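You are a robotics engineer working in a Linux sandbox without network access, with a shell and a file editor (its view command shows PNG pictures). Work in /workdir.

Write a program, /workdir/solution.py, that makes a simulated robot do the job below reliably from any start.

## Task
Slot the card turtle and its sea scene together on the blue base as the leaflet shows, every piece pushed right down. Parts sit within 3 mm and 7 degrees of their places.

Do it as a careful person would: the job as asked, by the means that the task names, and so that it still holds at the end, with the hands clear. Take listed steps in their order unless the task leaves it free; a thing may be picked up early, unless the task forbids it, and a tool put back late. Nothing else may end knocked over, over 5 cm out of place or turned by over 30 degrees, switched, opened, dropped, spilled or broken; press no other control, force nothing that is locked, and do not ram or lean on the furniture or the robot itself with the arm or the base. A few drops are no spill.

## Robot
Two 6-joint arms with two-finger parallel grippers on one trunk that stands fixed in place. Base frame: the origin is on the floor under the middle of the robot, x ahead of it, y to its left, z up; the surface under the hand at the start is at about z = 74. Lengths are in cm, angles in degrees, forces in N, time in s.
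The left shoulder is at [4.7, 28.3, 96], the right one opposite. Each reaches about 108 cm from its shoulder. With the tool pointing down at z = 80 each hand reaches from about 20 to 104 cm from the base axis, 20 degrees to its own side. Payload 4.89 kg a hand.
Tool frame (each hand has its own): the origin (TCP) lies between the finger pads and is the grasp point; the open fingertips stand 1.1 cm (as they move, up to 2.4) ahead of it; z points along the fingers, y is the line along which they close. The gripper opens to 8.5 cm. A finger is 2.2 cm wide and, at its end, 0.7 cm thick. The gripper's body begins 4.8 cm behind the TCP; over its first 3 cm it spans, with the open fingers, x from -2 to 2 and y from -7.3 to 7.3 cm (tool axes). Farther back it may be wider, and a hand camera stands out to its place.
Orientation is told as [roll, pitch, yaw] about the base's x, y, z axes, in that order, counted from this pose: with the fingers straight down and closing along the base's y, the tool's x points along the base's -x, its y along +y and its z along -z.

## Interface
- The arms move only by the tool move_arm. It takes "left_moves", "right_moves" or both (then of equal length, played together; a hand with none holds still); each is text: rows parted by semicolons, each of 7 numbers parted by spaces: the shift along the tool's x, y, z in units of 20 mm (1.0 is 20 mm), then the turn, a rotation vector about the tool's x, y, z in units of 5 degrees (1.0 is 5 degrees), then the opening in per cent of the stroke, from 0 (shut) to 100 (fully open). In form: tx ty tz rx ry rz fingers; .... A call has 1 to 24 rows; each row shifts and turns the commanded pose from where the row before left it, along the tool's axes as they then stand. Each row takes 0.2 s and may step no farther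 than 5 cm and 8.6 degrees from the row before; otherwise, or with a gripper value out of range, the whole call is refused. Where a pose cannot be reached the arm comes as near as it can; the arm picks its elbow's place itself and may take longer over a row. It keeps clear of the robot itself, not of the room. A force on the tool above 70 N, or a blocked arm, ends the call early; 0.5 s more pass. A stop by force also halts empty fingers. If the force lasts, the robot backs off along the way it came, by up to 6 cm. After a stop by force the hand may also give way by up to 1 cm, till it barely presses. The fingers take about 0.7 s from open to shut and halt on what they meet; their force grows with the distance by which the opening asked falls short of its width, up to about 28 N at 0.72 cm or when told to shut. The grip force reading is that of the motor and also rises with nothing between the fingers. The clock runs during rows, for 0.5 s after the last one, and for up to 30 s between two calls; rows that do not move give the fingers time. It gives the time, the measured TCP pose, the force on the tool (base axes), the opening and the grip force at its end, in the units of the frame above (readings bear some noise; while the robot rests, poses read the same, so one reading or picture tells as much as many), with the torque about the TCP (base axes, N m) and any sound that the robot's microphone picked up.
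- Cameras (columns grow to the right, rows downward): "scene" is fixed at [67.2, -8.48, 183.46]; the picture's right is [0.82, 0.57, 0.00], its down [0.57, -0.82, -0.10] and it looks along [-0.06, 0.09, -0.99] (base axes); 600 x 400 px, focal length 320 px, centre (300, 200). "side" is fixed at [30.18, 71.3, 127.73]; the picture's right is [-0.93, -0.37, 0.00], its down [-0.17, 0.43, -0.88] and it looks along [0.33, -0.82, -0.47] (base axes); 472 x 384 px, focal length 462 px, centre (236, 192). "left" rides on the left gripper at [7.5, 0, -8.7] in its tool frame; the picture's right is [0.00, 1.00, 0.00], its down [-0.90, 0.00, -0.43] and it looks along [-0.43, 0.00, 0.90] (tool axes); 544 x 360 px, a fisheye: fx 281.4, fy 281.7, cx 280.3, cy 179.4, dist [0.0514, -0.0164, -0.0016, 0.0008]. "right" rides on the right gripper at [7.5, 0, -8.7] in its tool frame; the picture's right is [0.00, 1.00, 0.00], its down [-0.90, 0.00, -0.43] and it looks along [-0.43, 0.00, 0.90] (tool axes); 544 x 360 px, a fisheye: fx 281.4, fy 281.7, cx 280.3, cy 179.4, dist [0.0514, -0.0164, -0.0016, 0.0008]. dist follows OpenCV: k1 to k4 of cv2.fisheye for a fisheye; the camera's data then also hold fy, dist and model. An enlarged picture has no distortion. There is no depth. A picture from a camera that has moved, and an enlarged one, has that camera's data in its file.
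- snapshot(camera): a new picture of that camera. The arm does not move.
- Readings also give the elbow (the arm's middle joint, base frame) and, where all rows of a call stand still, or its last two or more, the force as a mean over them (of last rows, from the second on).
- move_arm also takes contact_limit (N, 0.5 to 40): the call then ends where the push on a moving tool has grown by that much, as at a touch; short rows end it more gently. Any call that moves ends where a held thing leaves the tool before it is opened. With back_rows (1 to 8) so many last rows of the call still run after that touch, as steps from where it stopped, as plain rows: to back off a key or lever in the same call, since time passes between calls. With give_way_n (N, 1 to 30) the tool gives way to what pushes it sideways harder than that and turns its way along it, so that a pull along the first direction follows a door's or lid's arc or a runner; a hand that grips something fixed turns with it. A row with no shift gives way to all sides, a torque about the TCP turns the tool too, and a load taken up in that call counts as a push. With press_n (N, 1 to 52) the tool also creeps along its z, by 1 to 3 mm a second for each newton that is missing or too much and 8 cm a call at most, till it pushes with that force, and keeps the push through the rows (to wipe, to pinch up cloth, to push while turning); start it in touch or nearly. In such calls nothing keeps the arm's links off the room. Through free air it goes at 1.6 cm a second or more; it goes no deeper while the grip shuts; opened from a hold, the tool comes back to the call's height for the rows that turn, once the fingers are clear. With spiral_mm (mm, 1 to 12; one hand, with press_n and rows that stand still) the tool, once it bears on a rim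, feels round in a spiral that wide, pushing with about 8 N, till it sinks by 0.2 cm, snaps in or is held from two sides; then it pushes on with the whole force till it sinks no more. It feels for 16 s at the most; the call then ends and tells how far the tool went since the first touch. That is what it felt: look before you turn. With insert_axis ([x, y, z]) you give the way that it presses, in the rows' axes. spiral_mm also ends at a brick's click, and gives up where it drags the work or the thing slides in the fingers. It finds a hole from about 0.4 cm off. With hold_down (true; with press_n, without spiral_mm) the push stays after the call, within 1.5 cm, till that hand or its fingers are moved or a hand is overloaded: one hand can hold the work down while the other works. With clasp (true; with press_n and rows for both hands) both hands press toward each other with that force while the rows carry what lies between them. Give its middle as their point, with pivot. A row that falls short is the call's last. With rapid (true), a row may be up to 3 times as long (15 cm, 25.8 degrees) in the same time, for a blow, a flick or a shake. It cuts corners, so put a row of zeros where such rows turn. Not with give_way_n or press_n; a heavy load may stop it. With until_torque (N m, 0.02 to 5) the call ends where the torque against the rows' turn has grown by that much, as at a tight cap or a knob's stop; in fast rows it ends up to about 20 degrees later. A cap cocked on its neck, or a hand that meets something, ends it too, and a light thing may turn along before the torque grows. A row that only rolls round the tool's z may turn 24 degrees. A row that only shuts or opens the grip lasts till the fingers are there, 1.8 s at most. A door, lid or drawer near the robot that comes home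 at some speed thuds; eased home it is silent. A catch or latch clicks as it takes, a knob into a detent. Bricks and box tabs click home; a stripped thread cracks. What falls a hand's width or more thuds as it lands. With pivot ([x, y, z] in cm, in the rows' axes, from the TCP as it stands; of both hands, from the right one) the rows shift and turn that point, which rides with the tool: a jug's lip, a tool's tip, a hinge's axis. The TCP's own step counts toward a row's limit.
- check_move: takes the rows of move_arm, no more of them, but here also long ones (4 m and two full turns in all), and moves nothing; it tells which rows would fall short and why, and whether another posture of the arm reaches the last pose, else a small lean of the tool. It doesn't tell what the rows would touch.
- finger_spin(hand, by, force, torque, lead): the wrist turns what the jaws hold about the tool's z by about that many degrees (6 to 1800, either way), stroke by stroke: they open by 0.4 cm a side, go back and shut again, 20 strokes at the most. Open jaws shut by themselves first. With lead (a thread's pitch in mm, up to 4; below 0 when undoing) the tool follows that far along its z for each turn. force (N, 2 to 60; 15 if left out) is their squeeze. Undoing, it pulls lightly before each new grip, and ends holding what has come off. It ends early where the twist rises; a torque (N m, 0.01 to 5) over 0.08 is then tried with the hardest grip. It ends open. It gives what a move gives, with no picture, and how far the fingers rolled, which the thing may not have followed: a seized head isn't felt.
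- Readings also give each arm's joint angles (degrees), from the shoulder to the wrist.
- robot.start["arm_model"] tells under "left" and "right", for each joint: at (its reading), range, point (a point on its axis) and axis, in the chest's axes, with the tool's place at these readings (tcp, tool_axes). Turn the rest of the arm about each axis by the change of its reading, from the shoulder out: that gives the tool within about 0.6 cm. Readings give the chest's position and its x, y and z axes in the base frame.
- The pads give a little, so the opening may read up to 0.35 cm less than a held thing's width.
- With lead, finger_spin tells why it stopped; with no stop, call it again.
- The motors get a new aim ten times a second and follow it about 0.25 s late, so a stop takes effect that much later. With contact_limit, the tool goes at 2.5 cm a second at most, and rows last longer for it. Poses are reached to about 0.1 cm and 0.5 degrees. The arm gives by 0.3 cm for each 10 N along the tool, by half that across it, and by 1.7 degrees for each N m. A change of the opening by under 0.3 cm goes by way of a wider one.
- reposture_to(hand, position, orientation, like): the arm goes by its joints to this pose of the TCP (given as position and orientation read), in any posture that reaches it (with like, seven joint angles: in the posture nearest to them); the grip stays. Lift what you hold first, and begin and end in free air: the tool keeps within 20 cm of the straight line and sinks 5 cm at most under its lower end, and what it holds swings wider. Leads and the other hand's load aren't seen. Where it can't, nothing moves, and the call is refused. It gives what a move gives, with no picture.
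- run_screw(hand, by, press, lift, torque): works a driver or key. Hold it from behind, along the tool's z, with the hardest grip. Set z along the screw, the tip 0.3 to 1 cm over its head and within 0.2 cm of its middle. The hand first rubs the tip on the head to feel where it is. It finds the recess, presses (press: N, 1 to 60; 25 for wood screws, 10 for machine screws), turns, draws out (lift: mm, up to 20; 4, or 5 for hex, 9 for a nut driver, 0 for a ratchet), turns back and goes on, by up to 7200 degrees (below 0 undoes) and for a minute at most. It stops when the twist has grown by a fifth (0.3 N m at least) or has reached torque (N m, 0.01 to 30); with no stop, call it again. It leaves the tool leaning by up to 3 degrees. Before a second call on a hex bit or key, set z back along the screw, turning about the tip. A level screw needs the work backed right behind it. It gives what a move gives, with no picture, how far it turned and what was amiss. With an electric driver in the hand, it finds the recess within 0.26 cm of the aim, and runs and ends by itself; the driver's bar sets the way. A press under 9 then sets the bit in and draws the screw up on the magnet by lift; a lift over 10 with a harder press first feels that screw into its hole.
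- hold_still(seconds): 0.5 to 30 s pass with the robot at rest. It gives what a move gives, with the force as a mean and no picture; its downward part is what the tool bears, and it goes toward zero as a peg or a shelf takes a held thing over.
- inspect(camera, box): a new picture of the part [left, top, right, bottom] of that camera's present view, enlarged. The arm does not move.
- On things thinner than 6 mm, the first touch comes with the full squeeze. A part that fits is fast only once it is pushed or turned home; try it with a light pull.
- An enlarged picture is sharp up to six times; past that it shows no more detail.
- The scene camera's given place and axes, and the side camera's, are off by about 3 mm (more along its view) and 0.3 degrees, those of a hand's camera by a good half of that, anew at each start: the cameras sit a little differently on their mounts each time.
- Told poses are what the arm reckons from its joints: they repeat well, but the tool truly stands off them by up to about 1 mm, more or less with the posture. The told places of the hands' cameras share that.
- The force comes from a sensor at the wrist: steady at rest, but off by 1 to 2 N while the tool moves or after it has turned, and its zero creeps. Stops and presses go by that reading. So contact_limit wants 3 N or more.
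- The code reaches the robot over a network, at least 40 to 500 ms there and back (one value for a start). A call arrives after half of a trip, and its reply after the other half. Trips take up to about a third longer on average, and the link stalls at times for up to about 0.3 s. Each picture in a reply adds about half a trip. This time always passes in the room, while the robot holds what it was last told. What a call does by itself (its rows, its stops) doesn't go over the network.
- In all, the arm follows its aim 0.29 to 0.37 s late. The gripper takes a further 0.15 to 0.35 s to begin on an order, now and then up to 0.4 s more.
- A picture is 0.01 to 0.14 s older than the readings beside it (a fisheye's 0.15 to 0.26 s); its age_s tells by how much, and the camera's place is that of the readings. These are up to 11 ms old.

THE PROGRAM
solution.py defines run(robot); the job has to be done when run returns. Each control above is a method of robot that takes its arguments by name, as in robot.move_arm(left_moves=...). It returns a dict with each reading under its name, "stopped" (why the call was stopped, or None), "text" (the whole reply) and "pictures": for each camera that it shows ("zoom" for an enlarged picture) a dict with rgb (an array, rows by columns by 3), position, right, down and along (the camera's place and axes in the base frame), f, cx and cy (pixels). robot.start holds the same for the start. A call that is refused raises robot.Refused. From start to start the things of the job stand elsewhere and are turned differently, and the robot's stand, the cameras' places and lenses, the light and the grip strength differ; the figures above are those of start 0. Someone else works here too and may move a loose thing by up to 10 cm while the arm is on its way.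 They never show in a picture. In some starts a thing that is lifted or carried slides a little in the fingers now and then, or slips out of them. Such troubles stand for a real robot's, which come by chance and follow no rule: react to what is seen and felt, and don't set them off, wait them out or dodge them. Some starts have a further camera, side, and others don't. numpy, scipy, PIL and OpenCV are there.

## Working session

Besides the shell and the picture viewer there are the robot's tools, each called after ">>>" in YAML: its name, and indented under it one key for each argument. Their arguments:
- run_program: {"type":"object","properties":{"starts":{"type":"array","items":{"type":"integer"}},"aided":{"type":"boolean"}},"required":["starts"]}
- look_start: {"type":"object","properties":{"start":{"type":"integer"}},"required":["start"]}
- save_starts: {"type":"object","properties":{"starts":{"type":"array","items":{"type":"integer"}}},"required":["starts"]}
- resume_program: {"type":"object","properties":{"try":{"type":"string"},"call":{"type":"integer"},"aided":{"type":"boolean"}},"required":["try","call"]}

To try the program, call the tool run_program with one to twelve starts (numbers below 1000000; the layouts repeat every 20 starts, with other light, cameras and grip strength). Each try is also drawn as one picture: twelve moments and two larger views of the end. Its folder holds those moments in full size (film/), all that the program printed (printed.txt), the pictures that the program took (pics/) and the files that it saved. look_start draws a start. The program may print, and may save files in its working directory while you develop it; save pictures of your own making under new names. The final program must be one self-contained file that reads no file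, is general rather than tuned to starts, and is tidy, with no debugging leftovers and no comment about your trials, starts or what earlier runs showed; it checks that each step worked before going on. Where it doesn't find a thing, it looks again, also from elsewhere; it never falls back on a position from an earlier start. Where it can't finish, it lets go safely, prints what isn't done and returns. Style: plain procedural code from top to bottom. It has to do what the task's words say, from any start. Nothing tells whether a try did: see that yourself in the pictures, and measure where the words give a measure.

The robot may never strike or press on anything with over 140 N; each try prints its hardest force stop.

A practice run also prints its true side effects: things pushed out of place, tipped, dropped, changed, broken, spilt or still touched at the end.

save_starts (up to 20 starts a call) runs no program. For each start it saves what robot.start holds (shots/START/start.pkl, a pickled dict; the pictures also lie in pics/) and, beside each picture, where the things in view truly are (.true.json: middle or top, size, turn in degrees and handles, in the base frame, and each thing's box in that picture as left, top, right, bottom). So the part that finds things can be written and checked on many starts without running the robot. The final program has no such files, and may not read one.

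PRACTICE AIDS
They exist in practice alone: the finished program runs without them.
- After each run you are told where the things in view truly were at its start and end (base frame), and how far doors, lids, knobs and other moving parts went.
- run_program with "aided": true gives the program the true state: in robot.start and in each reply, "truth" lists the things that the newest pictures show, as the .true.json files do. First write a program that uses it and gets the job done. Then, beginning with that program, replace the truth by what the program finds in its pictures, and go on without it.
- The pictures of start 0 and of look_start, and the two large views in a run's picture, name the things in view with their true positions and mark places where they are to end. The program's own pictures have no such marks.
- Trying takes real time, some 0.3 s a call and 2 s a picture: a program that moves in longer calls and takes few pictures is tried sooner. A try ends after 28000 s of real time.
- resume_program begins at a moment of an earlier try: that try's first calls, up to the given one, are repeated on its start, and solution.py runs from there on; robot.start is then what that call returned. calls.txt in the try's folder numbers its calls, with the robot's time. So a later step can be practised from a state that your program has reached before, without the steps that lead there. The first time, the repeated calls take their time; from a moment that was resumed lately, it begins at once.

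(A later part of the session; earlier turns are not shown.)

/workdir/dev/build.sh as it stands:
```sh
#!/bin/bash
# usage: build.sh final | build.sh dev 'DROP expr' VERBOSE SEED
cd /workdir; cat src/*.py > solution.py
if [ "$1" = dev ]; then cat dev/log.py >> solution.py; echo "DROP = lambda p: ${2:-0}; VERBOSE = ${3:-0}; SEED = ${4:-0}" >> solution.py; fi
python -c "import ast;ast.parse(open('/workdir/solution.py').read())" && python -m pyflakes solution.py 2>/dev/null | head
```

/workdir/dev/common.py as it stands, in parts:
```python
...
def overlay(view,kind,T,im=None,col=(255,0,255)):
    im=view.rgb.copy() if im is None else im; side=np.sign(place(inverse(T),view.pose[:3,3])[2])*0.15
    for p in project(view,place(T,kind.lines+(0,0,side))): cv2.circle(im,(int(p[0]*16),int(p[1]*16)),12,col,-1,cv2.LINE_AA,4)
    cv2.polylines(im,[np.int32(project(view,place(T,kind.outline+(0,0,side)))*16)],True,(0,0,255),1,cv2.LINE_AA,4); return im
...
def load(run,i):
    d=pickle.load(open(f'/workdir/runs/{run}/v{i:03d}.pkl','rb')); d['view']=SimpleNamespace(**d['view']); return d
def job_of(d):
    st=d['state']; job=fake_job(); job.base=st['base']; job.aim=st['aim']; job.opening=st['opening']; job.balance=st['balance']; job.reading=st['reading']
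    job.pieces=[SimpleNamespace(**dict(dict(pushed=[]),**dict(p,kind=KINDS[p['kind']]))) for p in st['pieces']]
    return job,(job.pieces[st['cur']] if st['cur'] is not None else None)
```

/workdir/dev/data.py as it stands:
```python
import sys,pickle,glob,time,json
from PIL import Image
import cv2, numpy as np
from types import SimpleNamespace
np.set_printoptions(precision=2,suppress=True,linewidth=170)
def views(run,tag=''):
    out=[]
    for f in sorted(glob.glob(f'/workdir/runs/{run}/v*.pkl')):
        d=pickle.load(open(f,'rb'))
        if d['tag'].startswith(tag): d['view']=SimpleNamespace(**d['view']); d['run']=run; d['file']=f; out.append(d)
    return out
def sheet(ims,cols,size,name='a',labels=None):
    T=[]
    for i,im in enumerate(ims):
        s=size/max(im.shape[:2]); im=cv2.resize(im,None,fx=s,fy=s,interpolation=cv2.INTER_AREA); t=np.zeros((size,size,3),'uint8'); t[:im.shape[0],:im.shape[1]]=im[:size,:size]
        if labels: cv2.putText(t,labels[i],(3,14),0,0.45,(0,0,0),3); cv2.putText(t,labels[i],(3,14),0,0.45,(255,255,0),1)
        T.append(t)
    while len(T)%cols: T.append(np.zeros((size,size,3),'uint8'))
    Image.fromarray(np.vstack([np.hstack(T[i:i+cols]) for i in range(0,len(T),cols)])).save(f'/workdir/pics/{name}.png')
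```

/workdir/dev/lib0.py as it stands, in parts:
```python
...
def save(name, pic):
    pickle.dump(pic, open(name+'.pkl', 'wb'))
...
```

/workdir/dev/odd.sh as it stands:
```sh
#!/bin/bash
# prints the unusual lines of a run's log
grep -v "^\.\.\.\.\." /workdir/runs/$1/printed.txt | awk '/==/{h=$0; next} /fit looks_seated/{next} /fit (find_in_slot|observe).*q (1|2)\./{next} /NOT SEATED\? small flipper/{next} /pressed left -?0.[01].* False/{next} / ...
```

>>> run_program:
  starts: [75,76,77,78,79,80,81,82,83,84,85,86]

```text
start 75: the program ran to its end; ended at 1067 s after 603 calls; force stops 0; side effects: none; picture: runs/038_start75/film.png
truly, at the start (base frame, cm): long shell rib middle [75.6, 29.9, 79.2], turned -90.0 degrees; short shell rib middle [64.0, 29.7, 78.9], turned -90.0 degrees; short shell rib middle [64.0, -35.7, 78.9], turned -90.0 degrees; large shell arch middle [69.8, 29.7, 78.7], turned -90.0 degrees; medium shell arch middle [58.2, 30.3, 78.5], turned -90.0 degrees; medium shell arch middle [58.2, -35.3, 78.5], turned -90.0 degrees; small shell arch middle [52.4, 29.3, 78.0], turned -90.0 degrees; small shell arch middle [52.4, -34.9, 78.0], turned -90.0 degrees; turtle head middle [69.8, 18.7, 78.9], turned -90.0 degrees; turtle tail middle [52.4, -26.3, 77.4], turned -90.0 degrees; large flipper middle [58.2, 19.0, 77.6], turned -90.0 degrees; large flipper middle [69.8, -28.5, 77.6], turned -90.0 degrees; small flipper middle [52.4, 20.3, 77.2], turned -90.0 degrees; small flipper middle [58.2, -25.0, 77.2], turned -90.0 degrees; seaweed frond middle [75.6, 16.7, 80.7], turned -90.0 degrees; seaweed frond middle [75.6, -25.3, 80.7], turned -90.0 degrees
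truly, at the end (base frame, cm): long shell rib middle [63.9, -2.9, 79.2], turned -90.0 degrees; short shell rib middle [66.9, -2.9, 78.9], turned -90.0 degrees; short shell rib middle [60.9, -3.0, 78.9], turned -90.0 degrees; large shell arch middle [63.9, -3.0, 79.7], turned 0.0 degrees; medium shell arch middle [63.9, -0.3, 79.5], turned -180.0 degrees; medium shell arch middle [63.9, -5.6, 79.5], turned -180.0 degrees; small shell arch middle [63.9, 2.4, 79.0], turned 0.0 degrees; small shell arch middle [64.0, -8.3, 79.0], turned 0.0 degrees; turtle head middle [64.0, 7.7, 78.9], turned -90.0 degrees; turtle tail middle [63.9, -12.7, 77.4], turned -90.0 degrees; large flipper middle [56.6, 1.5, 77.6], turned -90.0 degrees; large flipper middle [71.2, 1.5, 77.6], turned -90.0 degrees; small flipper middle [56.6, -8.1, 77.2], turned -90.0 degrees; small flipper middle [71.2, -8.1, 77.2], turned -90.0 degrees; seaweed frond middle [74.1, 7.9, 80.7], turned -90.0 degrees; seaweed frond middle [74.0, -13.8, 80.7], turned -90.0 degrees
..................................................................................................................................................................................................................................................................................................................................................................................................................................................................................................................................................................................................................................................................................................................................................................................................................................................................................................................................................................................................................................................................................................................................................................................................................................................................................................................................................................................................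.................................................................................................................................................................................................................................................................................................................................................................................................................................................................................................................................................................................................................................................................................................................................................................................................................................................................................................................................................................................................................................................................................................................................................................................................

start 76: the program ran to its end; ended at 1477 s after 732 calls; force stops 0; side effects: none; picture: runs/038_start76/film.png
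truly, at the start (base frame, cm): long shell rib middle [70.6, 39.9, 79.2], turned -90.0 degrees; short shell rib middle [59.0, 39.7, 78.9], turned -90.0 degrees; short shell rib middle [59.0, -25.7, 78.9], turned -90.0 degrees; large shell arch middle [64.8, 39.7, 78.7], turned -90.0 degrees; medium shell arch middle [53.2, 40.3, 78.5], turned -90.0 degrees; medium shell arch middle [53.2, -25.3, 78.5], turned -90.0 degrees; small shell arch middle [47.4, 39.3, 78.0], turned -90.0 degrees; small shell arch middle [47.4, -24.9, 78.0], turned -90.0 degrees; turtle head middle [64.8, 28.7, 78.9], turned -90.0 degrees; turtle tail middle [47.4, -16.3, 77.4], turned -90.0 degrees; large flipper middle [53.2, 29.0, 77.6], turned -90.0 degrees; large flipper middle [64.8, -18.5, 77.6], turned -90.0 degrees; small flipper middle [47.4, 30.3, 77.2], turned -90.0 degrees; small flipper middle [53.2, -15.0, 77.2], turned -90.0 degrees; seaweed frond middle [70.6, 26.7, 80.7], turned -90.0 degrees; seaweed frond middle [70.6, -15.3, 80.7], turned -90.0 degrees
truly, at the end (base frame, cm): long shell rib middle [59.0, 7.1, 79.2], turned -90.0 degrees; short shell rib middle [62.0, 7.1, 78.9], turned -90.0 degrees; short shell rib middle [56.0, 7.0, 78.9], turned -90.0 degrees; large shell arch middle [59.0, 7.1, 79.7], turned 0.0 degrees; medium shell arch middle [59.0, 9.8, 79.5], turned -180.0 degrees; medium shell arch middle [59.0, 4.4, 79.5], turned 0.0 degrees; small shell arch middle [59.0, 12.5, 79.0], turned -180.0 degrees; small shell arch middle [59.0, 1.6, 79.0], turned 0.0 degrees; turtle head middle [59.0, 17.6, 78.9], turned -90.0 degrees; turtle tail middle [58.9, -2.7, 77.4], turned -90.0 degrees; large flipper middle [51.7, 11.4, 77.6], turned -90.0 degrees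; large flipper middle [66.2, 11.5, 77.6], turned -90.0 degrees; small flipper middle [51.7, 1.9, 77.2], turned -90.0 degrees; small flipper middle [66.3, 1.9, 77.2], turned -90.0 degrees; seaweed frond middle [69.1, 17.9, 80.7], turned -90.0 degrees; seaweed frond middle [69.0, -3.7, 80.7], turned -90.0 degrees
......................................................................................................................................................................................................................................................................................................................................................................................................................................................................................................................................................................................................................................................................................................................................................................................................................................................................................................................................................................................................................................................................................................................................................................................................................................................................................................................................................................................................................................................................................................................................................................................................................................................................................................................................................................................................................................................................................................................................................................................................................................................................................................................................................................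.............................................................................................................................................................................................................................................................................................................................................................................................................................

start 77: the program ran to its end; ended at 1342 s after 721 calls; force stops 0; side effects: none; picture: runs/038_start77/film.png
truly, at the start (base frame, cm): long shell rib middle [75.6, 29.9, 79.2], turned -90.0 degrees; short shell rib middle [64.0, 29.7, 78.9], turned -90.0 degrees; short shell rib middle [64.0, -35.7, 78.9], turned -90.0 degrees; large shell arch middle [69.8, 29.7, 78.7], turned -90.0 degrees; medium shell arch middle [58.2, 30.3, 78.5], turned -90.0 degrees; medium shell arch middle [58.2, -35.3, 78.5], turned -90.0 degrees; small shell arch middle [52.4, 29.3, 78.0], turned -90.0 degrees; small shell arch middle [52.4, -34.9, 78.0], turned -90.0 degrees; turtle head middle [69.8, 18.7, 78.9], turned -90.0 degrees; turtle tail middle [52.4, -26.3, 77.4], turned -90.0 degrees; large flipper middle [58.2, 19.0, 77.6], turned -90.0 degrees; large flipper middle [69.8, -28.5, 77.6], turned -90.0 degrees; small flipper middle [52.4, 20.3, 77.2], turned -90.0 degrees; small flipper middle [58.2, -25.0, 77.2], turned -90.0 degrees; seaweed frond middle [75.6, 16.7, 80.7], turned -90.0 degrees; seaweed frond middle [75.6, -25.3, 80.7], turned -90.0 degrees
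truly, at the end (base frame, cm): long shell rib middle [64.0, -3.0, 79.2], turned -90.0 degrees; short shell rib middle [67.0, -3.0, 78.9], turned -90.0 degrees; short shell rib middle [61.0, -3.0, 78.9], turned -90.0 degrees; large shell arch middle [63.9, -3.0, 79.7], turned 0.0 degrees; medium shell arch middle [64.0, -0.3, 79.5], turned 0.0 degrees; medium shell arch middle [63.9, -5.7, 79.5], turned 0.0 degrees; small shell arch middle [64.0, 2.4, 79.0], turned 0.0 degrees; small shell arch middle [63.9, -8.4, 79.0], turned 0.0 degrees; turtle head middle [64.0, 7.6, 78.9], turned -90.0 degrees; turtle tail middle [63.9, -12.7, 77.4], turned -90.0 degrees; large flipper middle [56.7, 1.4, 77.6], turned -90.0 degrees; large flipper middle [71.3, 1.4, 77.6], turned -90.0 degrees; small flipper middle [56.7, -8.1, 77.2], turned -90.0 degrees; small flipper middle [71.3, -8.1, 77.2], turned -90.0 degrees; seaweed frond middle [74.1, 7.8, 80.7], turned -90.0 degrees; seaweed frond middle [74.1, -13.8, 80.7], turned -90.0 degrees
........................................................................................................................................................................................................................................................................................................................................................................................................................................................................................................................................................................................................................................................................................................................................................................................................................................................................................................................................................................................................................................................................................................................................................................................................................................................................................................................................................................................................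...........................................................................................................................................................................................................................................................................................................................................................................................................................................................................................................................................................................................................................................................................................................................................................................................................................................................................................................................................................................................................................................................................................................................................................................................

start 78: the program ran to its end; ended at 1229 s after 684 calls; force stops 0; side effects: none; picture: runs/038_start78/film.png
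truly, at the start (base frame, cm): long shell rib middle [75.6, 39.9, 79.2], turned -90.0 degrees; short shell rib middle [64.0, 39.7, 78.9], turned -90.0 degrees; short shell rib middle [64.0, -25.7, 78.9], turned -90.0 degrees; large shell arch middle [69.8, 39.7, 78.7], turned -90.0 degrees; medium shell arch middle [58.2, 40.3, 78.5], turned -90.0 degrees; medium shell arch middle [58.2, -25.3, 78.5], turned -90.0 degrees; small shell arch middle [52.4, 39.3, 78.0], turned -90.0 degrees; small shell arch middle [52.4, -24.9, 78.0], turned -90.0 degrees; turtle head middle [69.8, 28.7, 78.9], turned -90.0 degrees; turtle tail middle [52.4, -16.3, 77.4], turned -90.0 degrees; large flipper middle [58.2, 29.0, 77.6], turned -90.0 degrees; large flipper middle [69.8, -18.5, 77.6], turned -90.0 degrees; small flipper middle [52.4, 30.3, 77.2], turned -90.0 degrees; small flipper middle [58.2, -15.0, 77.2], turned -90.0 degrees; seaweed frond middle [75.6, 26.7, 80.7], turned -90.0 degrees; seaweed frond middle [75.6, -15.3, 80.7], turned -90.0 degrees
truly, at the end (base frame, cm): long shell rib middle [64.0, 7.1, 79.2], turned -90.0 degrees; short shell rib middle [67.0, 7.1, 78.9], turned -90.0 degrees; short shell rib middle [61.0, 7.1, 78.9], turned -90.0 degrees; large shell arch middle [64.0, 7.1, 79.7], turned 0.0 degrees; medium shell arch middle [64.0, 9.8, 79.5], turned -180.0 degrees; medium shell arch middle [64.0, 4.4, 79.5], turned 0.0 degrees; small shell arch middle [64.0, 12.5, 79.0], turned 0.0 degrees; small shell arch middle [64.0, 1.6, 79.0], turned 0.0 degrees; turtle head middle [64.0, 17.7, 78.9], turned -90.0 degrees; turtle tail middle [64.0, -2.7, 77.4], turned -90.0 degrees; large flipper middle [56.6, 11.5, 77.6], turned -90.0 degrees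; large flipper middle [71.3, 11.5, 77.6], turned -90.0 degrees; small flipper middle [56.7, 2.0, 77.2], turned -90.0 degrees; small flipper middle [71.2, 1.9, 77.2], turned -90.0 degrees; seaweed frond middle [74.3, 17.9, 80.7], turned -90.0 degrees; seaweed frond middle [74.1, -3.7, 80.7], turned -90.0 degrees
......................................................................................................................................................................................................................................................................................................................................................................................................................................................................................................................................................................................................................................................................................................................................................................................................................................................................................................................................................................................................................................................................................................................................................................................................................................................................................................................................................................................................................................................................................................................................................................................................................................................................................................................................................................................................................................................................................................................................................................................................................................................................................................................................................................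.............................................................................................................................................................................................................................................................................................................................................................................................................................

start 79: the program ran to its end; ended at 1430 s after 715 calls; force stops 0; side effects: none; picture: runs/038_start79/film.png
truly, at the start (base frame, cm): long shell rib middle [65.6, 39.9, 79.2], turned -90.0 degrees; short shell rib middle [54.0, 39.7, 78.9], turned -90.0 degrees; short shell rib middle [54.0, -25.7, 78.9], turned -90.0 degrees; large shell arch middle [59.8, 39.7, 78.7], turned -90.0 degrees; medium shell arch middle [48.2, 40.3, 78.5], turned -90.0 degrees; medium shell arch middle [48.2, -25.3, 78.5], turned -90.0 degrees; small shell arch middle [42.4, 39.3, 78.0], turned -90.0 degrees; small shell arch middle [42.4, -24.9, 78.0], turned -90.0 degrees; turtle head middle [59.8, 28.7, 78.9], turned -90.0 degrees; turtle tail middle [42.4, -16.3, 77.4], turned -90.0 degrees; large flipper middle [48.2, 29.0, 77.6], turned -90.0 degrees; large flipper middle [59.8, -18.5, 77.6], turned -90.0 degrees; small flipper middle [42.4, 30.3, 77.2], turned -90.0 degrees; small flipper middle [48.2, -15.0, 77.2], turned -90.0 degrees; seaweed frond middle [65.6, 26.7, 80.7], turned -90.0 degrees; seaweed frond middle [65.6, -15.3, 80.7], turned -90.0 degrees
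truly, at the end (base frame, cm): long shell rib middle [54.1, 7.1, 79.2], turned -90.0 degrees; short shell rib middle [57.1, 7.1, 78.9], turned -90.0 degrees; short shell rib middle [51.1, 7.0, 78.9], turned -90.0 degrees; large shell arch middle [54.1, 7.1, 79.7], turned 0.0 degrees; medium shell arch middle [54.1, 9.8, 79.5], turned 0.0 degrees; medium shell arch middle [54.1, 4.4, 79.5], turned -180.0 degrees; small shell arch middle [54.1, 12.5, 79.0], turned -180.0 degrees; small shell arch middle [54.1, 1.7, 79.0], turned 1.0 degrees; turtle head middle [54.0, 17.7, 78.9], turned -90.0 degrees; turtle tail middle [54.1, -2.7, 77.4], turned -90.0 degrees; large flipper middle [46.7, 11.4, 77.6], turned -90.0 degrees; large flipper middle [61.3, 11.5, 77.6], turned -90.0 degrees; small flipper middle [46.7, 1.9, 77.2], turned -89.0 degrees; small flipper middle [61.4, 1.9, 77.2], turned -90.0 degrees; seaweed frond middle [64.1, 17.9, 80.7], turned -90.0 degrees; seaweed frond middle [64.2, -3.8, 80.7], turned -90.0 degrees
........................................................................................................................................................................................................................................................................................................................................................................................................................................................................................................................................................................................................................................................................................................................................................................................................................................................................................................................................................................................................................................................................................................................................................................................................................................................................................................................................................................................................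...........................................................................................................................................................................................................................................................................................................................................................................................................................................................................................................................................................................................................................................................................................................................................................................................................................................................................................................................................................................................................................................................................................................................................................................................

start 80: the program ran to its end; ended at 1208 s after 635 calls; force stops 0; side effects: none; picture: runs/038_start80/film.png
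truly, at the start (base frame, cm): long shell rib middle [75.6, 24.9, 79.2], turned -90.0 degrees; short shell rib middle [64.0, 24.7, 78.9], turned -90.0 degrees; short shell rib middle [64.0, -40.7, 78.9], turned -90.0 degrees; large shell arch middle [69.8, 24.7, 78.7], turned -90.0 degrees; medium shell arch middle [58.2, 25.3, 78.5], turned -90.0 degrees; medium shell arch middle [58.2, -40.3, 78.5], turned -90.0 degrees; small shell arch middle [52.4, 24.3, 78.0], turned -90.0 degrees; small shell arch middle [52.4, -39.9, 78.0], turned -90.0 degrees; turtle head middle [69.8, 13.7, 78.9], turned -90.0 degrees; turtle tail middle [52.4, -31.3, 77.4], turned -90.0 degrees; large flipper middle [58.2, 14.0, 77.6], turned -90.0 degrees; large flipper middle [69.8, -33.5, 77.6], turned -90.0 degrees; small flipper middle [52.4, 15.3, 77.2], turned -90.0 degrees; small flipper middle [58.2, -30.0, 77.2], turned -90.0 degrees; seaweed frond middle [75.6, 11.7, 80.7], turned -90.0 degrees; seaweed frond middle [75.6, -30.3, 80.7], turned -90.0 degrees
truly, at the end (base frame, cm): long shell rib middle [64.0, -8.0, 79.2], turned -89.0 degrees; short shell rib middle [67.0, -8.0, 78.9], turned -89.0 degrees; short shell rib middle [61.0, -8.0, 78.9], turned -89.0 degrees; large shell arch middle [64.0, -8.0, 79.7], turned -180.0 degrees; medium shell arch middle [64.0, -5.3, 79.5], turned -180.0 degrees; medium shell arch middle [64.1, -10.8, 79.5], turned -180.0 degrees; small shell arch middle [64.0, -2.6, 79.0], turned 0.0 degrees; small shell arch middle [64.1, -13.4, 79.0], turned -179.0 degrees; turtle head middle [64.0, 2.6, 78.9], turned -90.0 degrees; turtle tail middle [64.0, -17.7, 77.4], turned -90.0 degrees; large flipper middle [56.7, -3.5, 77.6], turned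 -90.0 degrees; large flipper middle [71.3, -3.6, 77.6], turned -90.0 degrees; small flipper middle [56.7, -13.1, 77.2], turned -90.0 degrees; small flipper middle [71.3, -13.1, 77.2], turned -90.0 degrees; seaweed frond middle [74.1, 2.8, 80.7], turned -90.0 degrees; seaweed frond middle [74.1, -18.7, 80.7], turned -90.0 degrees
....................................................................................................................................................................................................................................................................................................................................................................................................................................................................................................................................................................................................................................................................................................................................................................................................................................................................................................................................................................................................................................................................................................................................................................................................................................................................................................................................................................................................................................................................................................................................................................................................................................................................................................................................................................................................................................................................................................................................................................................................................................................................................................................................................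...............................................................................................................................................................................................................................................................................................................................................................................................................................................

start 81: the program ran to its end; ended at 1793 s after 871 calls; force stops 0; side effects: none; picture: runs/038_start81/film.png
truly, at the start (base frame, cm): long shell rib middle [70.6, 34.9, 79.2], turned -90.0 degrees; short shell rib middle [59.0, 34.7, 78.9], turned -90.0 degrees; short shell rib middle [59.0, -30.7, 78.9], turned -90.0 degrees; large shell arch middle [64.8, 34.7, 78.7], turned -90.0 degrees; medium shell arch middle [53.2, 35.3, 78.5], turned -90.0 degrees; medium shell arch middle [53.2, -30.3, 78.5], turned -90.0 degrees; small shell arch middle [47.4, 34.3, 78.0], turned -90.0 degrees; small shell arch middle [47.4, -29.9, 78.0], turned -90.0 degrees; turtle head middle [64.8, 23.7, 78.9], turned -90.0 degrees; turtle tail middle [47.4, -21.3, 77.4], turned -90.0 degrees; large flipper middle [53.2, 24.0, 77.6], turned -90.0 degrees; large flipper middle [64.8, -23.4, 77.6], turned -90.0 degrees; small flipper middle [47.4, 25.3, 77.2], turned -90.0 degrees; small flipper middle [53.2, -20.0, 77.2], turned -90.0 degrees; seaweed frond middle [70.6, 21.7, 80.7], turned -90.0 degrees; seaweed frond middle [70.6, -20.3, 80.7], turned -90.0 degrees
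truly, at the end (base frame, cm): long shell rib middle [58.9, 2.1, 79.2], turned -91.0 degrees; short shell rib middle [61.9, 2.1, 78.9], turned -91.0 degrees; short shell rib middle [55.9, 2.1, 78.9], turned -91.0 degrees; large shell arch middle [58.9, 2.1, 79.7], turned 0.0 degrees; medium shell arch middle [58.9, 4.8, 79.5], turned -180.0 degrees; medium shell arch middle [58.9, -0.7, 79.5], turned -180.0 degrees; small shell arch middle [59.0, 7.5, 79.0], turned -180.0 degrees; small shell arch middle [58.8, -3.3, 79.0], turned 0.0 degrees; turtle head middle [59.0, 12.7, 78.9], turned -90.0 degrees; turtle tail middle [58.9, -7.7, 77.4], turned -90.0 degrees; large flipper middle [51.6, 6.5, 77.6], turned -90.0 degrees; large flipper middle [66.2, 6.4, 77.6], turned -90.0 degrees; small flipper middle [51.6, -3.0, 77.2], turned -90.0 degrees; small flipper middle [66.2, -3.0, 77.2], turned -90.0 degrees; seaweed frond middle [69.1, 12.9, 80.7], turned -90.0 degrees; seaweed frond middle [69.0, -8.7, 80.7], turned -90.0 degrees
....................................................................................................................................................................................................................................................................................................................................................................................................................................................................................................................................................................................................................................................................................................................................................................................................................................................................................................................................................................................................................................................................................................................................................................................................................................................................................................................................................................................................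...............................................................................................................................................................................................................................................................................................................................................................................................................................................................................................................................................................................................................................................................................................................................................................................................................................................................................................................................................................................................................................................................................................................................................................................................

start 82: the program ran to its end; ended at 1494 s after 699 calls; force stops 0; side effects: none; picture: runs/038_start82/film.png
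truly, at the start (base frame, cm): long shell rib middle [75.6, 39.9, 79.2], turned -90.0 degrees; short shell rib middle [64.0, 39.7, 78.9], turned -90.0 degrees; short shell rib middle [64.0, -25.7, 78.9], turned -90.0 degrees; large shell arch middle [69.8, 39.7, 78.7], turned -90.0 degrees; medium shell arch middle [58.2, 40.3, 78.5], turned -90.0 degrees; medium shell arch middle [58.2, -25.3, 78.5], turned -90.0 degrees; small shell arch middle [52.4, 39.3, 78.0], turned -90.0 degrees; small shell arch middle [52.4, -24.9, 78.0], turned -90.0 degrees; turtle head middle [69.8, 28.7, 78.9], turned -90.0 degrees; turtle tail middle [52.4, -16.3, 77.4], turned -90.0 degrees; large flipper middle [58.2, 29.0, 77.6], turned -90.0 degrees; large flipper middle [69.8, -18.5, 77.6], turned -90.0 degrees; small flipper middle [52.4, 30.3, 77.2], turned -90.0 degrees; small flipper middle [58.2, -15.0, 77.2], turned -90.0 degrees; seaweed frond middle [75.6, 26.7, 80.7], turned -90.0 degrees; seaweed frond middle [75.6, -15.3, 80.7], turned -90.0 degrees
truly, at the end (base frame, cm): long shell rib middle [63.9, 7.0, 79.2], turned -90.0 degrees; short shell rib middle [66.9, 7.1, 78.9], turned -90.0 degrees; short shell rib middle [60.9, 7.0, 78.9], turned -90.0 degrees; large shell arch middle [63.9, 7.1, 79.7], turned -180.0 degrees; medium shell arch middle [63.9, 9.8, 79.5], turned 0.0 degrees; medium shell arch middle [63.9, 4.4, 79.5], turned -180.0 degrees; small shell arch middle [63.9, 12.5, 79.0], turned -180.0 degrees; small shell arch middle [63.9, 1.6, 79.0], turned 0.0 degrees; turtle head middle [63.9, 17.7, 78.9], turned -90.0 degrees; turtle tail middle [63.9, -2.7, 77.4], turned -90.0 degrees; large flipper middle [56.6, 11.5, 77.6], turned -90.0 degrees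; large flipper middle [71.2, 11.5, 77.6], turned -90.0 degrees; small flipper middle [56.7, 1.9, 77.2], turned -90.0 degrees; small flipper middle [71.2, 1.9, 77.2], turned -90.0 degrees; seaweed frond middle [74.0, 17.9, 80.7], turned -90.0 degrees; seaweed frond middle [74.0, -3.7, 80.7], turned -90.0 degrees
......................................................................................................................................................................................................................................................................................................................................................................................................................................................................................................................................................................................................................................................................................................................................................................................................................................................................................................................................................................................................................................................................................................................................................................................................................................................................................................................................................................................................................................................................................................................................................................................................................................................................................................................................................................................................................................................................................................................................................................................................................................................................................................................................................................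.............................................................................................................................................................................................................................................................................................................................................................................................................................

start 83: the program ran to its end; ended at 990 s after 556 calls; force stops 0; side effects: none; picture: runs/038_start83/film.png
truly, at the start (base frame, cm): long shell rib middle [80.6, 39.9, 79.2], turned -90.0 degrees; short shell rib middle [69.0, 39.7, 78.9], turned -90.0 degrees; short shell rib middle [69.0, -25.7, 78.9], turned -90.0 degrees; large shell arch middle [74.8, 39.7, 78.7], turned -90.0 degrees; medium shell arch middle [63.2, 40.3, 78.5], turned -90.0 degrees; medium shell arch middle [63.2, -25.3, 78.5], turned -90.0 degrees; small shell arch middle [57.4, 39.3, 78.0], turned -90.0 degrees; small shell arch middle [57.4, -24.9, 78.0], turned -90.0 degrees; turtle head middle [74.8, 28.7, 78.9], turned -90.0 degrees; turtle tail middle [57.4, -16.3, 77.4], turned -90.0 degrees; large flipper middle [63.2, 29.0, 77.6], turned -90.0 degrees; large flipper middle [74.8, -18.5, 77.6], turned -90.0 degrees; small flipper middle [57.4, 30.3, 77.2], turned -90.0 degrees; small flipper middle [63.2, -15.0, 77.2], turned -90.0 degrees; seaweed frond middle [80.6, 26.7, 80.7], turned -90.0 degrees; seaweed frond middle [80.6, -15.3, 80.7], turned -90.0 degrees
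truly, at the end (base frame, cm): long shell rib middle [69.0, 7.0, 79.2], turned -90.0 degrees; short shell rib middle [66.0, 7.0, 78.9], turned -90.0 degrees; short shell rib middle [72.0, 7.0, 78.9], turned -90.0 degrees; large shell arch middle [69.0, 7.0, 79.7], turned 0.0 degrees; medium shell arch middle [69.0, 9.7, 79.5], turned 0.0 degrees; medium shell arch middle [69.0, 4.3, 79.5], turned -180.0 degrees; small shell arch middle [69.0, 12.4, 79.0], turned 0.0 degrees; small shell arch middle [69.0, 1.6, 79.0], turned 0.0 degrees; turtle head middle [69.0, 17.6, 78.9], turned -90.0 degrees; turtle tail middle [69.0, -2.7, 77.4], turned -90.0 degrees; large flipper middle [61.7, 11.5, 77.6], turned -90.0 degrees; large flipper middle [76.3, 11.4, 77.6], turned -90.0 degrees; small flipper middle [61.7, 1.9, 77.2], turned -90.0 degrees; small flipper middle [76.3, 1.9, 77.2], turned -90.0 degrees; seaweed frond middle [79.3, 17.8, 80.7], turned -90.0 degrees; seaweed frond middle [79.1, -3.8, 80.7], turned -90.0 degrees
...........................................................................................................................................................................................................................................................................................................................................................................................................................................................................................................................................................................................................................................................................................................................................................................................................................................................................................................................................................................................................................................................................................................................................................................................................................................................................................................................................................................................................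........................................................................................................................................................................................................................................................................................................................................................................................................................................................................................................................................................................................................................................................................................................................................................................................................................................................................................................................................................................................................................................................................................................................................................................................

start 84: the program ran to its end; ended at 1671 s after 796 calls; force stops 0; side effects: none; picture: runs/038_start84/film.png
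truly, at the start (base frame, cm): long shell rib middle [80.6, 39.9, 79.2], turned -90.0 degrees; short shell rib middle [69.0, 39.7, 78.9], turned -90.0 degrees; short shell rib middle [69.0, -25.7, 78.9], turned -90.0 degrees; large shell arch middle [74.8, 39.7, 78.7], turned -90.0 degrees; medium shell arch middle [63.2, 40.3, 78.5], turned -90.0 degrees; medium shell arch middle [63.2, -25.3, 78.5], turned -90.0 degrees; small shell arch middle [57.4, 39.3, 78.0], turned -90.0 degrees; small shell arch middle [57.4, -24.9, 78.0], turned -90.0 degrees; turtle head middle [74.8, 28.7, 78.9], turned -90.0 degrees; turtle tail middle [57.4, -16.3, 77.4], turned -90.0 degrees; large flipper middle [63.2, 29.0, 77.6], turned -90.0 degrees; large flipper middle [74.8, -18.5, 77.6], turned -90.0 degrees; small flipper middle [57.4, 30.3, 77.2], turned -90.0 degrees; small flipper middle [63.2, -15.0, 77.2], turned -90.0 degrees; seaweed frond middle [80.6, 26.7, 80.7], turned -90.0 degrees; seaweed frond middle [80.6, -15.3, 80.7], turned -90.0 degrees
truly, at the end (base frame, cm): long shell rib middle [68.9, 7.0, 79.2], turned -90.0 degrees; short shell rib middle [71.9, 7.0, 78.9], turned -90.0 degrees; short shell rib middle [65.9, 7.0, 78.9], turned -90.0 degrees; large shell arch middle [68.9, 7.0, 79.7], turned -180.0 degrees; medium shell arch middle [68.9, 9.7, 79.5], turned -180.0 degrees; medium shell arch middle [68.9, 4.3, 79.5], turned -180.0 degrees; small shell arch middle [68.9, 12.4, 79.0], turned 0.0 degrees; small shell arch middle [68.9, 1.6, 79.0], turned 0.0 degrees; turtle head middle [69.0, 17.6, 78.9], turned -90.0 degrees; turtle tail middle [69.0, -2.7, 77.4], turned -90.0 degrees; large flipper middle [61.6, 11.4, 77.6], turned -90.0 degrees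; large flipper middle [76.2, 11.5, 77.6], turned -90.0 degrees; small flipper middle [61.6, 1.9, 77.2], turned -90.0 degrees; small flipper middle [76.2, 1.9, 77.2], turned -90.0 degrees; seaweed frond middle [79.1, 17.9, 80.7], turned -90.0 degrees; seaweed frond middle [79.0, -3.8, 80.7], turned -90.0 degrees
......................................................................................................................................................................................................................................................................................................................................................................................................................................................................................................................................................................................................................................................................................................................................................................................................................................................................................................................................................................................................................................................................................................................................................................................................................................................................................................................................................................................................................................................................................................................................................................................................................................................................................................................................................................................................................................................................................................................................................................................................................................................................................................................................................................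.............................................................................................................................................................................................................................................................................................................................................................................................................................

start 85: the program ran to its end; ended at 1812 s after 844 calls; force stops 0; side effects: none; picture: runs/038_start85/film.png
truly, at the start (base frame, cm): long shell rib middle [80.6, 29.9, 79.2], turned -90.0 degrees; short shell rib middle [69.0, 29.7, 78.9], turned -90.0 degrees; short shell rib middle [69.0, -35.7, 78.9], turned -90.0 degrees; large shell arch middle [74.8, 29.7, 78.7], turned -90.0 degrees; medium shell arch middle [63.2, 30.3, 78.5], turned -90.0 degrees; medium shell arch middle [63.2, -35.3, 78.5], turned -90.0 degrees; small shell arch middle [57.4, 29.3, 78.0], turned -90.0 degrees; small shell arch middle [57.4, -34.9, 78.0], turned -90.0 degrees; turtle head middle [74.8, 18.7, 78.9], turned -90.0 degrees; turtle tail middle [57.4, -26.3, 77.4], turned -90.0 degrees; large flipper middle [63.2, 19.0, 77.6], turned -90.0 degrees; large flipper middle [74.8, -28.5, 77.6], turned -90.0 degrees; small flipper middle [57.4, 20.3, 77.2], turned -90.0 degrees; small flipper middle [63.2, -25.0, 77.2], turned -90.0 degrees; seaweed frond middle [80.6, 16.7, 80.7], turned -90.0 degrees; seaweed frond middle [80.6, -25.3, 80.7], turned -90.0 degrees
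truly, at the end (base frame, cm): long shell rib middle [69.0, -3.0, 79.2], turned -89.0 degrees; short shell rib middle [72.0, -3.0, 78.9], turned -89.0 degrees; short shell rib middle [66.0, -3.0, 78.9], turned -89.0 degrees; large shell arch middle [68.9, -3.0, 79.7], turned -180.0 degrees; medium shell arch middle [68.9, -0.3, 79.5], turned 0.0 degrees; medium shell arch middle [69.0, -5.8, 79.5], turned 0.0 degrees; small shell arch middle [66.5, 13.6, 76.2], turned -3.0 degrees; small shell arch middle [69.1, -8.4, 79.0], turned -180.0 degrees; turtle head middle [74.8, 18.7, 78.9], turned -90.0 degrees; turtle tail middle [57.4, -26.3, 77.4], turned -90.0 degrees; large flipper middle [63.2, 19.1, 77.6], turned -90.0 degrees; large flipper middle [74.8, -28.5, 77.6], turned -90.0 degrees; small flipper middle [57.4, 20.3, 77.2], turned -90.0 degrees; small flipper middle [63.2, -25.0, 77.2], turned -90.0 degrees; seaweed frond middle [80.6, 16.7, 80.7], turned -90.0 degrees; seaweed frond middle [80.6, -25.3, 80.7], turned -90.0 degrees
..........................................................................................................................................................................................................................................................................................................................................................................................................................................................................................................................................................................................................................................................................................................................................................................................................................................................................................................................................................................................................................................................................................................................................................................................................................................................................................................................................................................................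.........................................................................................................................................................................................................................................................................................................................................................................................................................................................................................................................................................................................................................................................................................................................................................................................................................................................................................................................................................................................................................................................................................................................................................................................................

start 86: the program ran to its end; ended at 1069 s after 603 calls; force stops 0; side effects: none; picture: runs/038_start86/film.png
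truly, at the start (base frame, cm): long shell rib middle [65.6, 29.9, 79.2], turned -90.0 degrees; short shell rib middle [54.0, 29.7, 78.9], turned -90.0 degrees; short shell rib middle [54.0, -35.7, 78.9], turned -90.0 degrees; large shell arch middle [59.8, 29.7, 78.7], turned -90.0 degrees; medium shell arch middle [48.2, 30.3, 78.5], turned -90.0 degrees; medium shell arch middle [48.2, -35.3, 78.5], turned -90.0 degrees; small shell arch middle [42.4, 29.3, 78.0], turned -90.0 degrees; small shell arch middle [42.4, -34.9, 78.0], turned -90.0 degrees; turtle head middle [59.8, 18.7, 78.9], turned -90.0 degrees; turtle tail middle [42.4, -26.3, 77.4], turned -90.0 degrees; large flipper middle [48.2, 19.0, 77.6], turned -90.0 degrees; large flipper middle [59.8, -28.5, 77.6], turned -90.0 degrees; small flipper middle [42.4, 20.3, 77.2], turned -90.0 degrees; small flipper middle [48.2, -25.0, 77.2], turned -90.0 degrees; seaweed frond middle [65.6, 16.7, 80.7], turned -90.0 degrees; seaweed frond middle [65.6, -25.3, 80.7], turned -90.0 degrees
truly, at the end (base frame, cm): long shell rib middle [54.0, -2.9, 79.2], turned -89.0 degrees; short shell rib middle [57.0, -2.9, 78.9], turned -89.0 degrees; short shell rib middle [51.0, -2.9, 78.9], turned -89.0 degrees; large shell arch middle [54.0, -3.0, 79.7], turned 0.0 degrees; medium shell arch middle [54.0, -0.3, 79.5], turned -180.0 degrees; medium shell arch middle [54.0, -5.6, 79.5], turned 0.0 degrees; small shell arch middle [53.9, 2.5, 79.0], turned 0.0 degrees; small shell arch middle [54.0, -8.3, 79.0], turned 0.0 degrees; turtle head middle [54.0, 7.6, 78.9], turned -90.0 degrees; turtle tail middle [54.0, -12.7, 77.4], turned -90.0 degrees; large flipper middle [46.7, 1.5, 77.6], turned -90.0 degrees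; large flipper middle [61.3, 1.5, 77.6], turned -90.0 degrees; small flipper middle [46.7, -8.1, 77.2], turned -90.0 degrees; small flipper middle [61.3, -8.1, 77.2], turned -90.0 degrees; seaweed frond middle [64.1, 7.8, 80.7], turned -90.0 degrees; seaweed frond middle [64.3, -13.7, 80.7], turned -90.0 degrees
.....................................................................................................................................................................................................................................................................................................................................................................................................................................................................................................................................................................................................................................................................................................................................................................................................................................................................................................................................................................................................................................................................................................................................................................................................................................................................................................................................................................................................................................................................................................................................................................................................................................................................................................................................................................................................................................................................................................................................................................................................................................................................................................................................................................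..............................................................................................................................................................................................................................................................................................................................................................................................................................
```

```bash
cd /workdir; dev/build.sh final; for d in runs/038_*; do echo $d drops $(grep -c DROP $d/printed.txt) hand $(grep -c "handed over" $d/printed.txt) $(grep "^real\|TIME CAP\|^All\|^Not in\|^Stopped" $d/printed.txt | cut -c1-60); done; dev/odd.sh 038_start85 200 | grep -v "drv\|base \[" | tail -52
```

```text
runs/038_start75 drops 2 hand 0 All pieces are in place. real 2059.050653219223
runs/038_start76 drops 3 hand 1 All pieces are in place. real 2534.228104829788
runs/038_start77 drops 2 hand 2 All pieces are in place. real 2345.200010061264
runs/038_start78 drops 3 hand 2 All pieces are in place. real 2225.2386558055878
runs/038_start79 drops 4 hand 1 All pieces are in place. real 2398.3085753917694
runs/038_start80 drops 2 hand 0 All pieces are in place. real 2348.29865193367
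runs/038_start81 drops 5 hand 3 All pieces are in place. real 2824.623420238495
runs/038_start82 drops 3 hand 1 All pieces are in place. real 2432.2928807735443
runs/038_start83 drops 1 hand 0 All pieces are in place. real 1904.5300934314728
runs/038_start84 drops 5 hand 2 All pieces are in place. real 2622.9746856689453
runs/038_start85 drops 1 hand 0 Stopped: a step of the leaflet cannot be finished Not in place: small arch, head, tail, large flipper, small f real 2621.9766297340393
runs/038_start86 drops 2 hand 0 All pieces are in place. real 2019.502937078476
 909 search [-15.87 -1.33 -0.51] v100 q 1.58 s 1.14 mid [-16.56 -2.46 -0.19] u[-0.06 -1. 0.02] n[-0.4 0. -0.92] []
 938 search [ 0 14 1] v103 q 1.05 s 0.22 mid [-15.31 -1.9 0.73] u[-0.02 -1. 0 ] n[-0.38 0.01 -0.92] []
 970 search [-15.31 -1.9 0.73] v107 q 1.58 s 1.18 mid [-16.56 -2.45 -0.17] u[-0.06 -1. 0.02] n[-0.4 0. -0.92] []
 994 search [29 14 1] v110 q 0.00 s 0.00 mid [15.81 -1.78 8.12] u[-0.05 -0.74 -0.67] n[ 0.07 0.66 -0.75] []
1018 search [-29 -14 1] v113 q 0.21 s 0.03 mid [-17.57 -4.03 1.41] u[ 0.24 0.68 -0.69] n[-0.89 -0.14 -0.44] []
1044 search [ 0 -14 1] v116 q 0.79 s 0.37 mid [-16.18 -2.59 0.14] u[0.18 0.98 0. ] n[ 0.24 -0.05 0.97] []
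1075 search [-16.18 -2.59 0.14] v120 q 1.58 s 1.14 mid [-16.55 -2.47 -0.2 ] u[-0.06 -1. 0.02] n[-0.4 0. -0.92] []
1102 search [ 29 -14 1] v123 q 0.00 s 0.00 mid [ 16.96 -27.87 4.68] u[ 0.54 -0.46 -0.7 ] n[ 0.78 -0.04 0.63] []
1102 plan None
1102 push_free
1102 push None
1133 search [-16.56 -2.45 1. ] v127 q 0.82 s 0.66 mid [-16.62 -2.48 -0.09] u[-0.05 -1. -0.01] n[-0.44 0.03 -0.9 ] []
1161 search [-16.62 -2.48 -0.09] v131 q 1.51 s 1.17 mid [-16.56 -2.46 -0.2 ] u[-0.06 -1. 0.01] n[-0.4 0.01 -0.92] []
1161 plan None
1161 push_free
1161 push None
1161 FAILED small arch
1216 == small arch [-5.4 0. ] v135 real 1996
1242 search [-16.56 -2.46 1. ] v138 q 0.81 s 0.60 mid [-16.63 -2.46 -0.09] u[-0.04 -1. -0.01] n[-0.46 0.03 -0.89] []
1269 search [-16.63 -2.46 -0.09] v142 q 1.54 s 1.14 mid [-16.57 -2.46 -0.16] u[-0.06 -1. 0.02] n[-0.4 0.01 -0.92] []
1269 plan None
1269 push_free
1269 push None
1297 search [-16.57 -2.46 1. ] v146 q 0.87 s 0.60 mid [-16.6 -2.45 -0.13] u[-0.06 -1. 0.02] n[-0.45 0.01 -0.89] []
1325 search [-16.6 -2.45 -0.13] v150 q 1.52 s 1.07 mid [-16.54 -2.46 -0.18] u[-0.06 -1. 0.02] n[-0.41 0.01 -0.91] []
1348 search [-29 0 1] v153 q 0.95 s 0.51 mid [-16.56 -2.47 -0.15] u[-0.03 -1. -0.01] n[-0.44 0.02 -0.9 ] []
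1378 search [-16.56 -2.47 -0.15] v157 q 1.54 s 1.09 mid [-16.56 -2.46 -0.17] u[-0.06 -1. 0.02] n[-0.4 0.01 -0.92] []
1406 search [0 0 1] v160 q 0.78 s 0.32 mid [-15.53 -2.42 0.52] u[ 0. -1. 0.09] n[-0.95 -0.03 -0.32] []
1436 search [-15.53 -2.42 0.52] v164 q 1.59 s 1.18 mid [-16.55 -2.46 -0.17] u[-0.06 -1. 0.02] n[-0.4 0. -0.91] []
1463 search [29 0 1] v167 q 0.00 s 0.00 mid [ 12.12 -10.04 10.23] u[-0.38 0.93 0 ] n[0. 0. 1.] []
1486 search [-29 14 1] v170 q 0.40 s 0.06 mid [-15.86 -1.35 -0.49] u[-0.84 -0.54 0. ] n[ 0. 0. -1.] []
1513 search [-15.86 -1.35 -0.49] v174 q 1.61 s 1.17 mid [-16.57 -2.45 -0.17] u[-0.06 -1. 0.02] n[-0.4 0. -0.92] []
1540 search [ 0 14 1] v177 q 1.08 s 0.23 mid [-15.3 -1.92 0.74] u[-0.03 -1. 0 ] n[-0.38 0.01 -0.93] []
1571 search [-15.3 -1.92 0.74] v181 q 1.59 s 1.19 mid [-16.57 -2.46 -0.17] u[-0.06 -1. 0.02] n[-0.4 0.01 -0.92] []
1595 search [29 14 1] v184 q 0.00 s 0.00 mid [44.67 0.29 3.2 ] u[0.86 0.24 0.45] n[ 0.01 -0.89 0.45] []
1618 search [-29 -14 1] v187 q 0.35 s 0.05 mid [-17.03 -2.56 0.16] u[ 0.18 -0.98 -0.11] n[-0.54 -0.01 -0.84] []
1647 search [-17.03 -2.56 0.16] v191 q 1.58 s 1.12 mid [-16.56 -2.45 -0.16] u[-0.06 -1. 0.02] n[-0.4 0. -0.91] []
1674 search [ 0 -14 1] v194 q 0.91 s 0.44 mid [-16.49 -2.39 -0.3 ] u[ 0.06 1. -0.04] n[0.55 0. 0.84] []
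1705 search [-16.49 -2.39 -0.3 ] v198 q 1.59 s 1.13 mid [-16.56 -2.47 -0.2 ] u[ 0.06 1. -0.02] n[ 0.4 0 0.92] []
1732 search [ 29 -14 1] v201 q 0.02 s 0.00 mid [ 12.06 -11.32 10.14] u[0.46 0.87 0.17] n[ 0.8 -0.32 -0.51] []
1732 plan None
1732 push_free
1732 push None
1764 search [-16.57 -2.46 1. ] v205 q 0.82 s 0.66 mid [-16.62 -2.46 -0.14] u[-0.06 -1. -0.01] n[-0.44 0.03 -0.9 ] []
1792 search [-16.62 -2.46 -0.14] v209 q 1.51 s 1.17 mid [-16.56 -2.45 -0.17] u[-0.06 -1. 0.02] n[-0.4 0.01 -0.92] []
1792 plan None
1792 push_free
1792 push None
1792 FAILED small arch
Stopped: a step of the leaflet cannot be finished
Not in place: small arch, head, tail, large flipper, small flipper, large flipper, small flipper, sign, seaweed, seaweed, coral, starfish, fish
real 2621.9766297340393
```

```bash
cd /workdir; dev/odd.sh 038_start85 200 | grep -v "drv\|base \[" | head -24; cat > dev/t_85.py <<'E'
exec(open('/workdir/dev/common.py').read())
from PIL import Image
ims=[]
for i in (139,140,141,142):
    d=load('038_start85',i); job,p=job_of(d); ims.append(cv2.resize(overlay(d['view'],p.kind,job_of(load('038_start85',143))[1].pose),(420,420)))
Image.fromarray(np.hstack(ims)).save('/tmp/o.png')
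E
python dev/t_85.py
```

```text
 361 == small arch [-5.4 0. ] v36 real 788
 385 DROP [-15.03 -3.5 13.32]
small arch: dropped on purpose
 416 search [-23.66 -7.54 1. ] v40 q 0.87 s 0.54 mid [-17.25 -4.1 0.13] u[-0.15 -0.99 0.07] n[-0.48 0.01 -0.88] []
 444 search [-17.25 -4.1 0.13] v44 q 1.58 s 1.15 mid [-17.22 -4.15 0.11] u[-0.17 -0.98 0.07] n[-0.42 0. -0.91] []
 444 plan None
 444 push_free
 444 push (False, array([-17.76, -9.81, 2.49]), array([-17.76, -6.51, 2.49]), array([-17.22, -1.45, 0.05]), array([-0.41, 0. , -0.91]))
 490 search [-17.22 -1.45 1. ] v48 q 0.73 s 0.57 mid [-16.78 -2.97 0.1 ] u[0.23 0.97 0. ] n[ 0.23 -0.06 0.97] []
 518 search [-16.78 -2.97 0.1 ] v52 q 1.41 s 1.05 mid [-16.82 -2.92 -0.05] u[-0.2 -0.98 0.06] n[-0.35 0.01 -0.94] []
 518 plan None
 518 push_free
 518 push (False, array([-16.15, 2.65, 1.79]), array([-16.15, 1.15, 1.79]), array([-16.81, -3.82, -0.05]), array([-0.37, 0.01, -0.93]))
 559 search [-16.81 -3.82 1. ] v56 q 0.72 s 0.56 mid [-16.62 -3.28 0.07] u[0.21 0.98 0. ] n[ 0.22 -0.05 0.97] []
 586 search [-16.62 -3.28 0.07] v60 q 1.39 s 1.03 mid [-16.69 -3.25 -0.09] u[-0.17 -0.98 0.05] n[-0.35 0.01 -0.94] []
 586 plan None
 586 push_free
 586 push (False, array([-15.9 , -9.28, 1.79]), array([-15.9 , -7.78, 1.79]), array([-16.68, -2.35, -0.11]), array([-0.38, 0.01, -0.92]))
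 627 search [-16.68 -2.35 1. ] v64 q 0.83 s 0.62 mid [-16.62 -2.46 -0.12] u[-0.04 -1. -0.01] n[-0.45 0.03 -0.89] []
 656 search [-16.62 -2.46 -0.12] v68 q 1.55 s 1.14 mid [-16.58 -2.47 -0.18] u[-0.06 -1. 0.02] n[-0.4 0.01 -0.92] []
 656 plan None
 656 push_free
 656 push None
 687 search [-16.58 -2.47 1. ] v72 q 0.87 s 0.60 mid [-16.6 -2.47 -0.13] u[ 0.06 1. -0.02] n[ 0.45 -0.01 0.89] []
```

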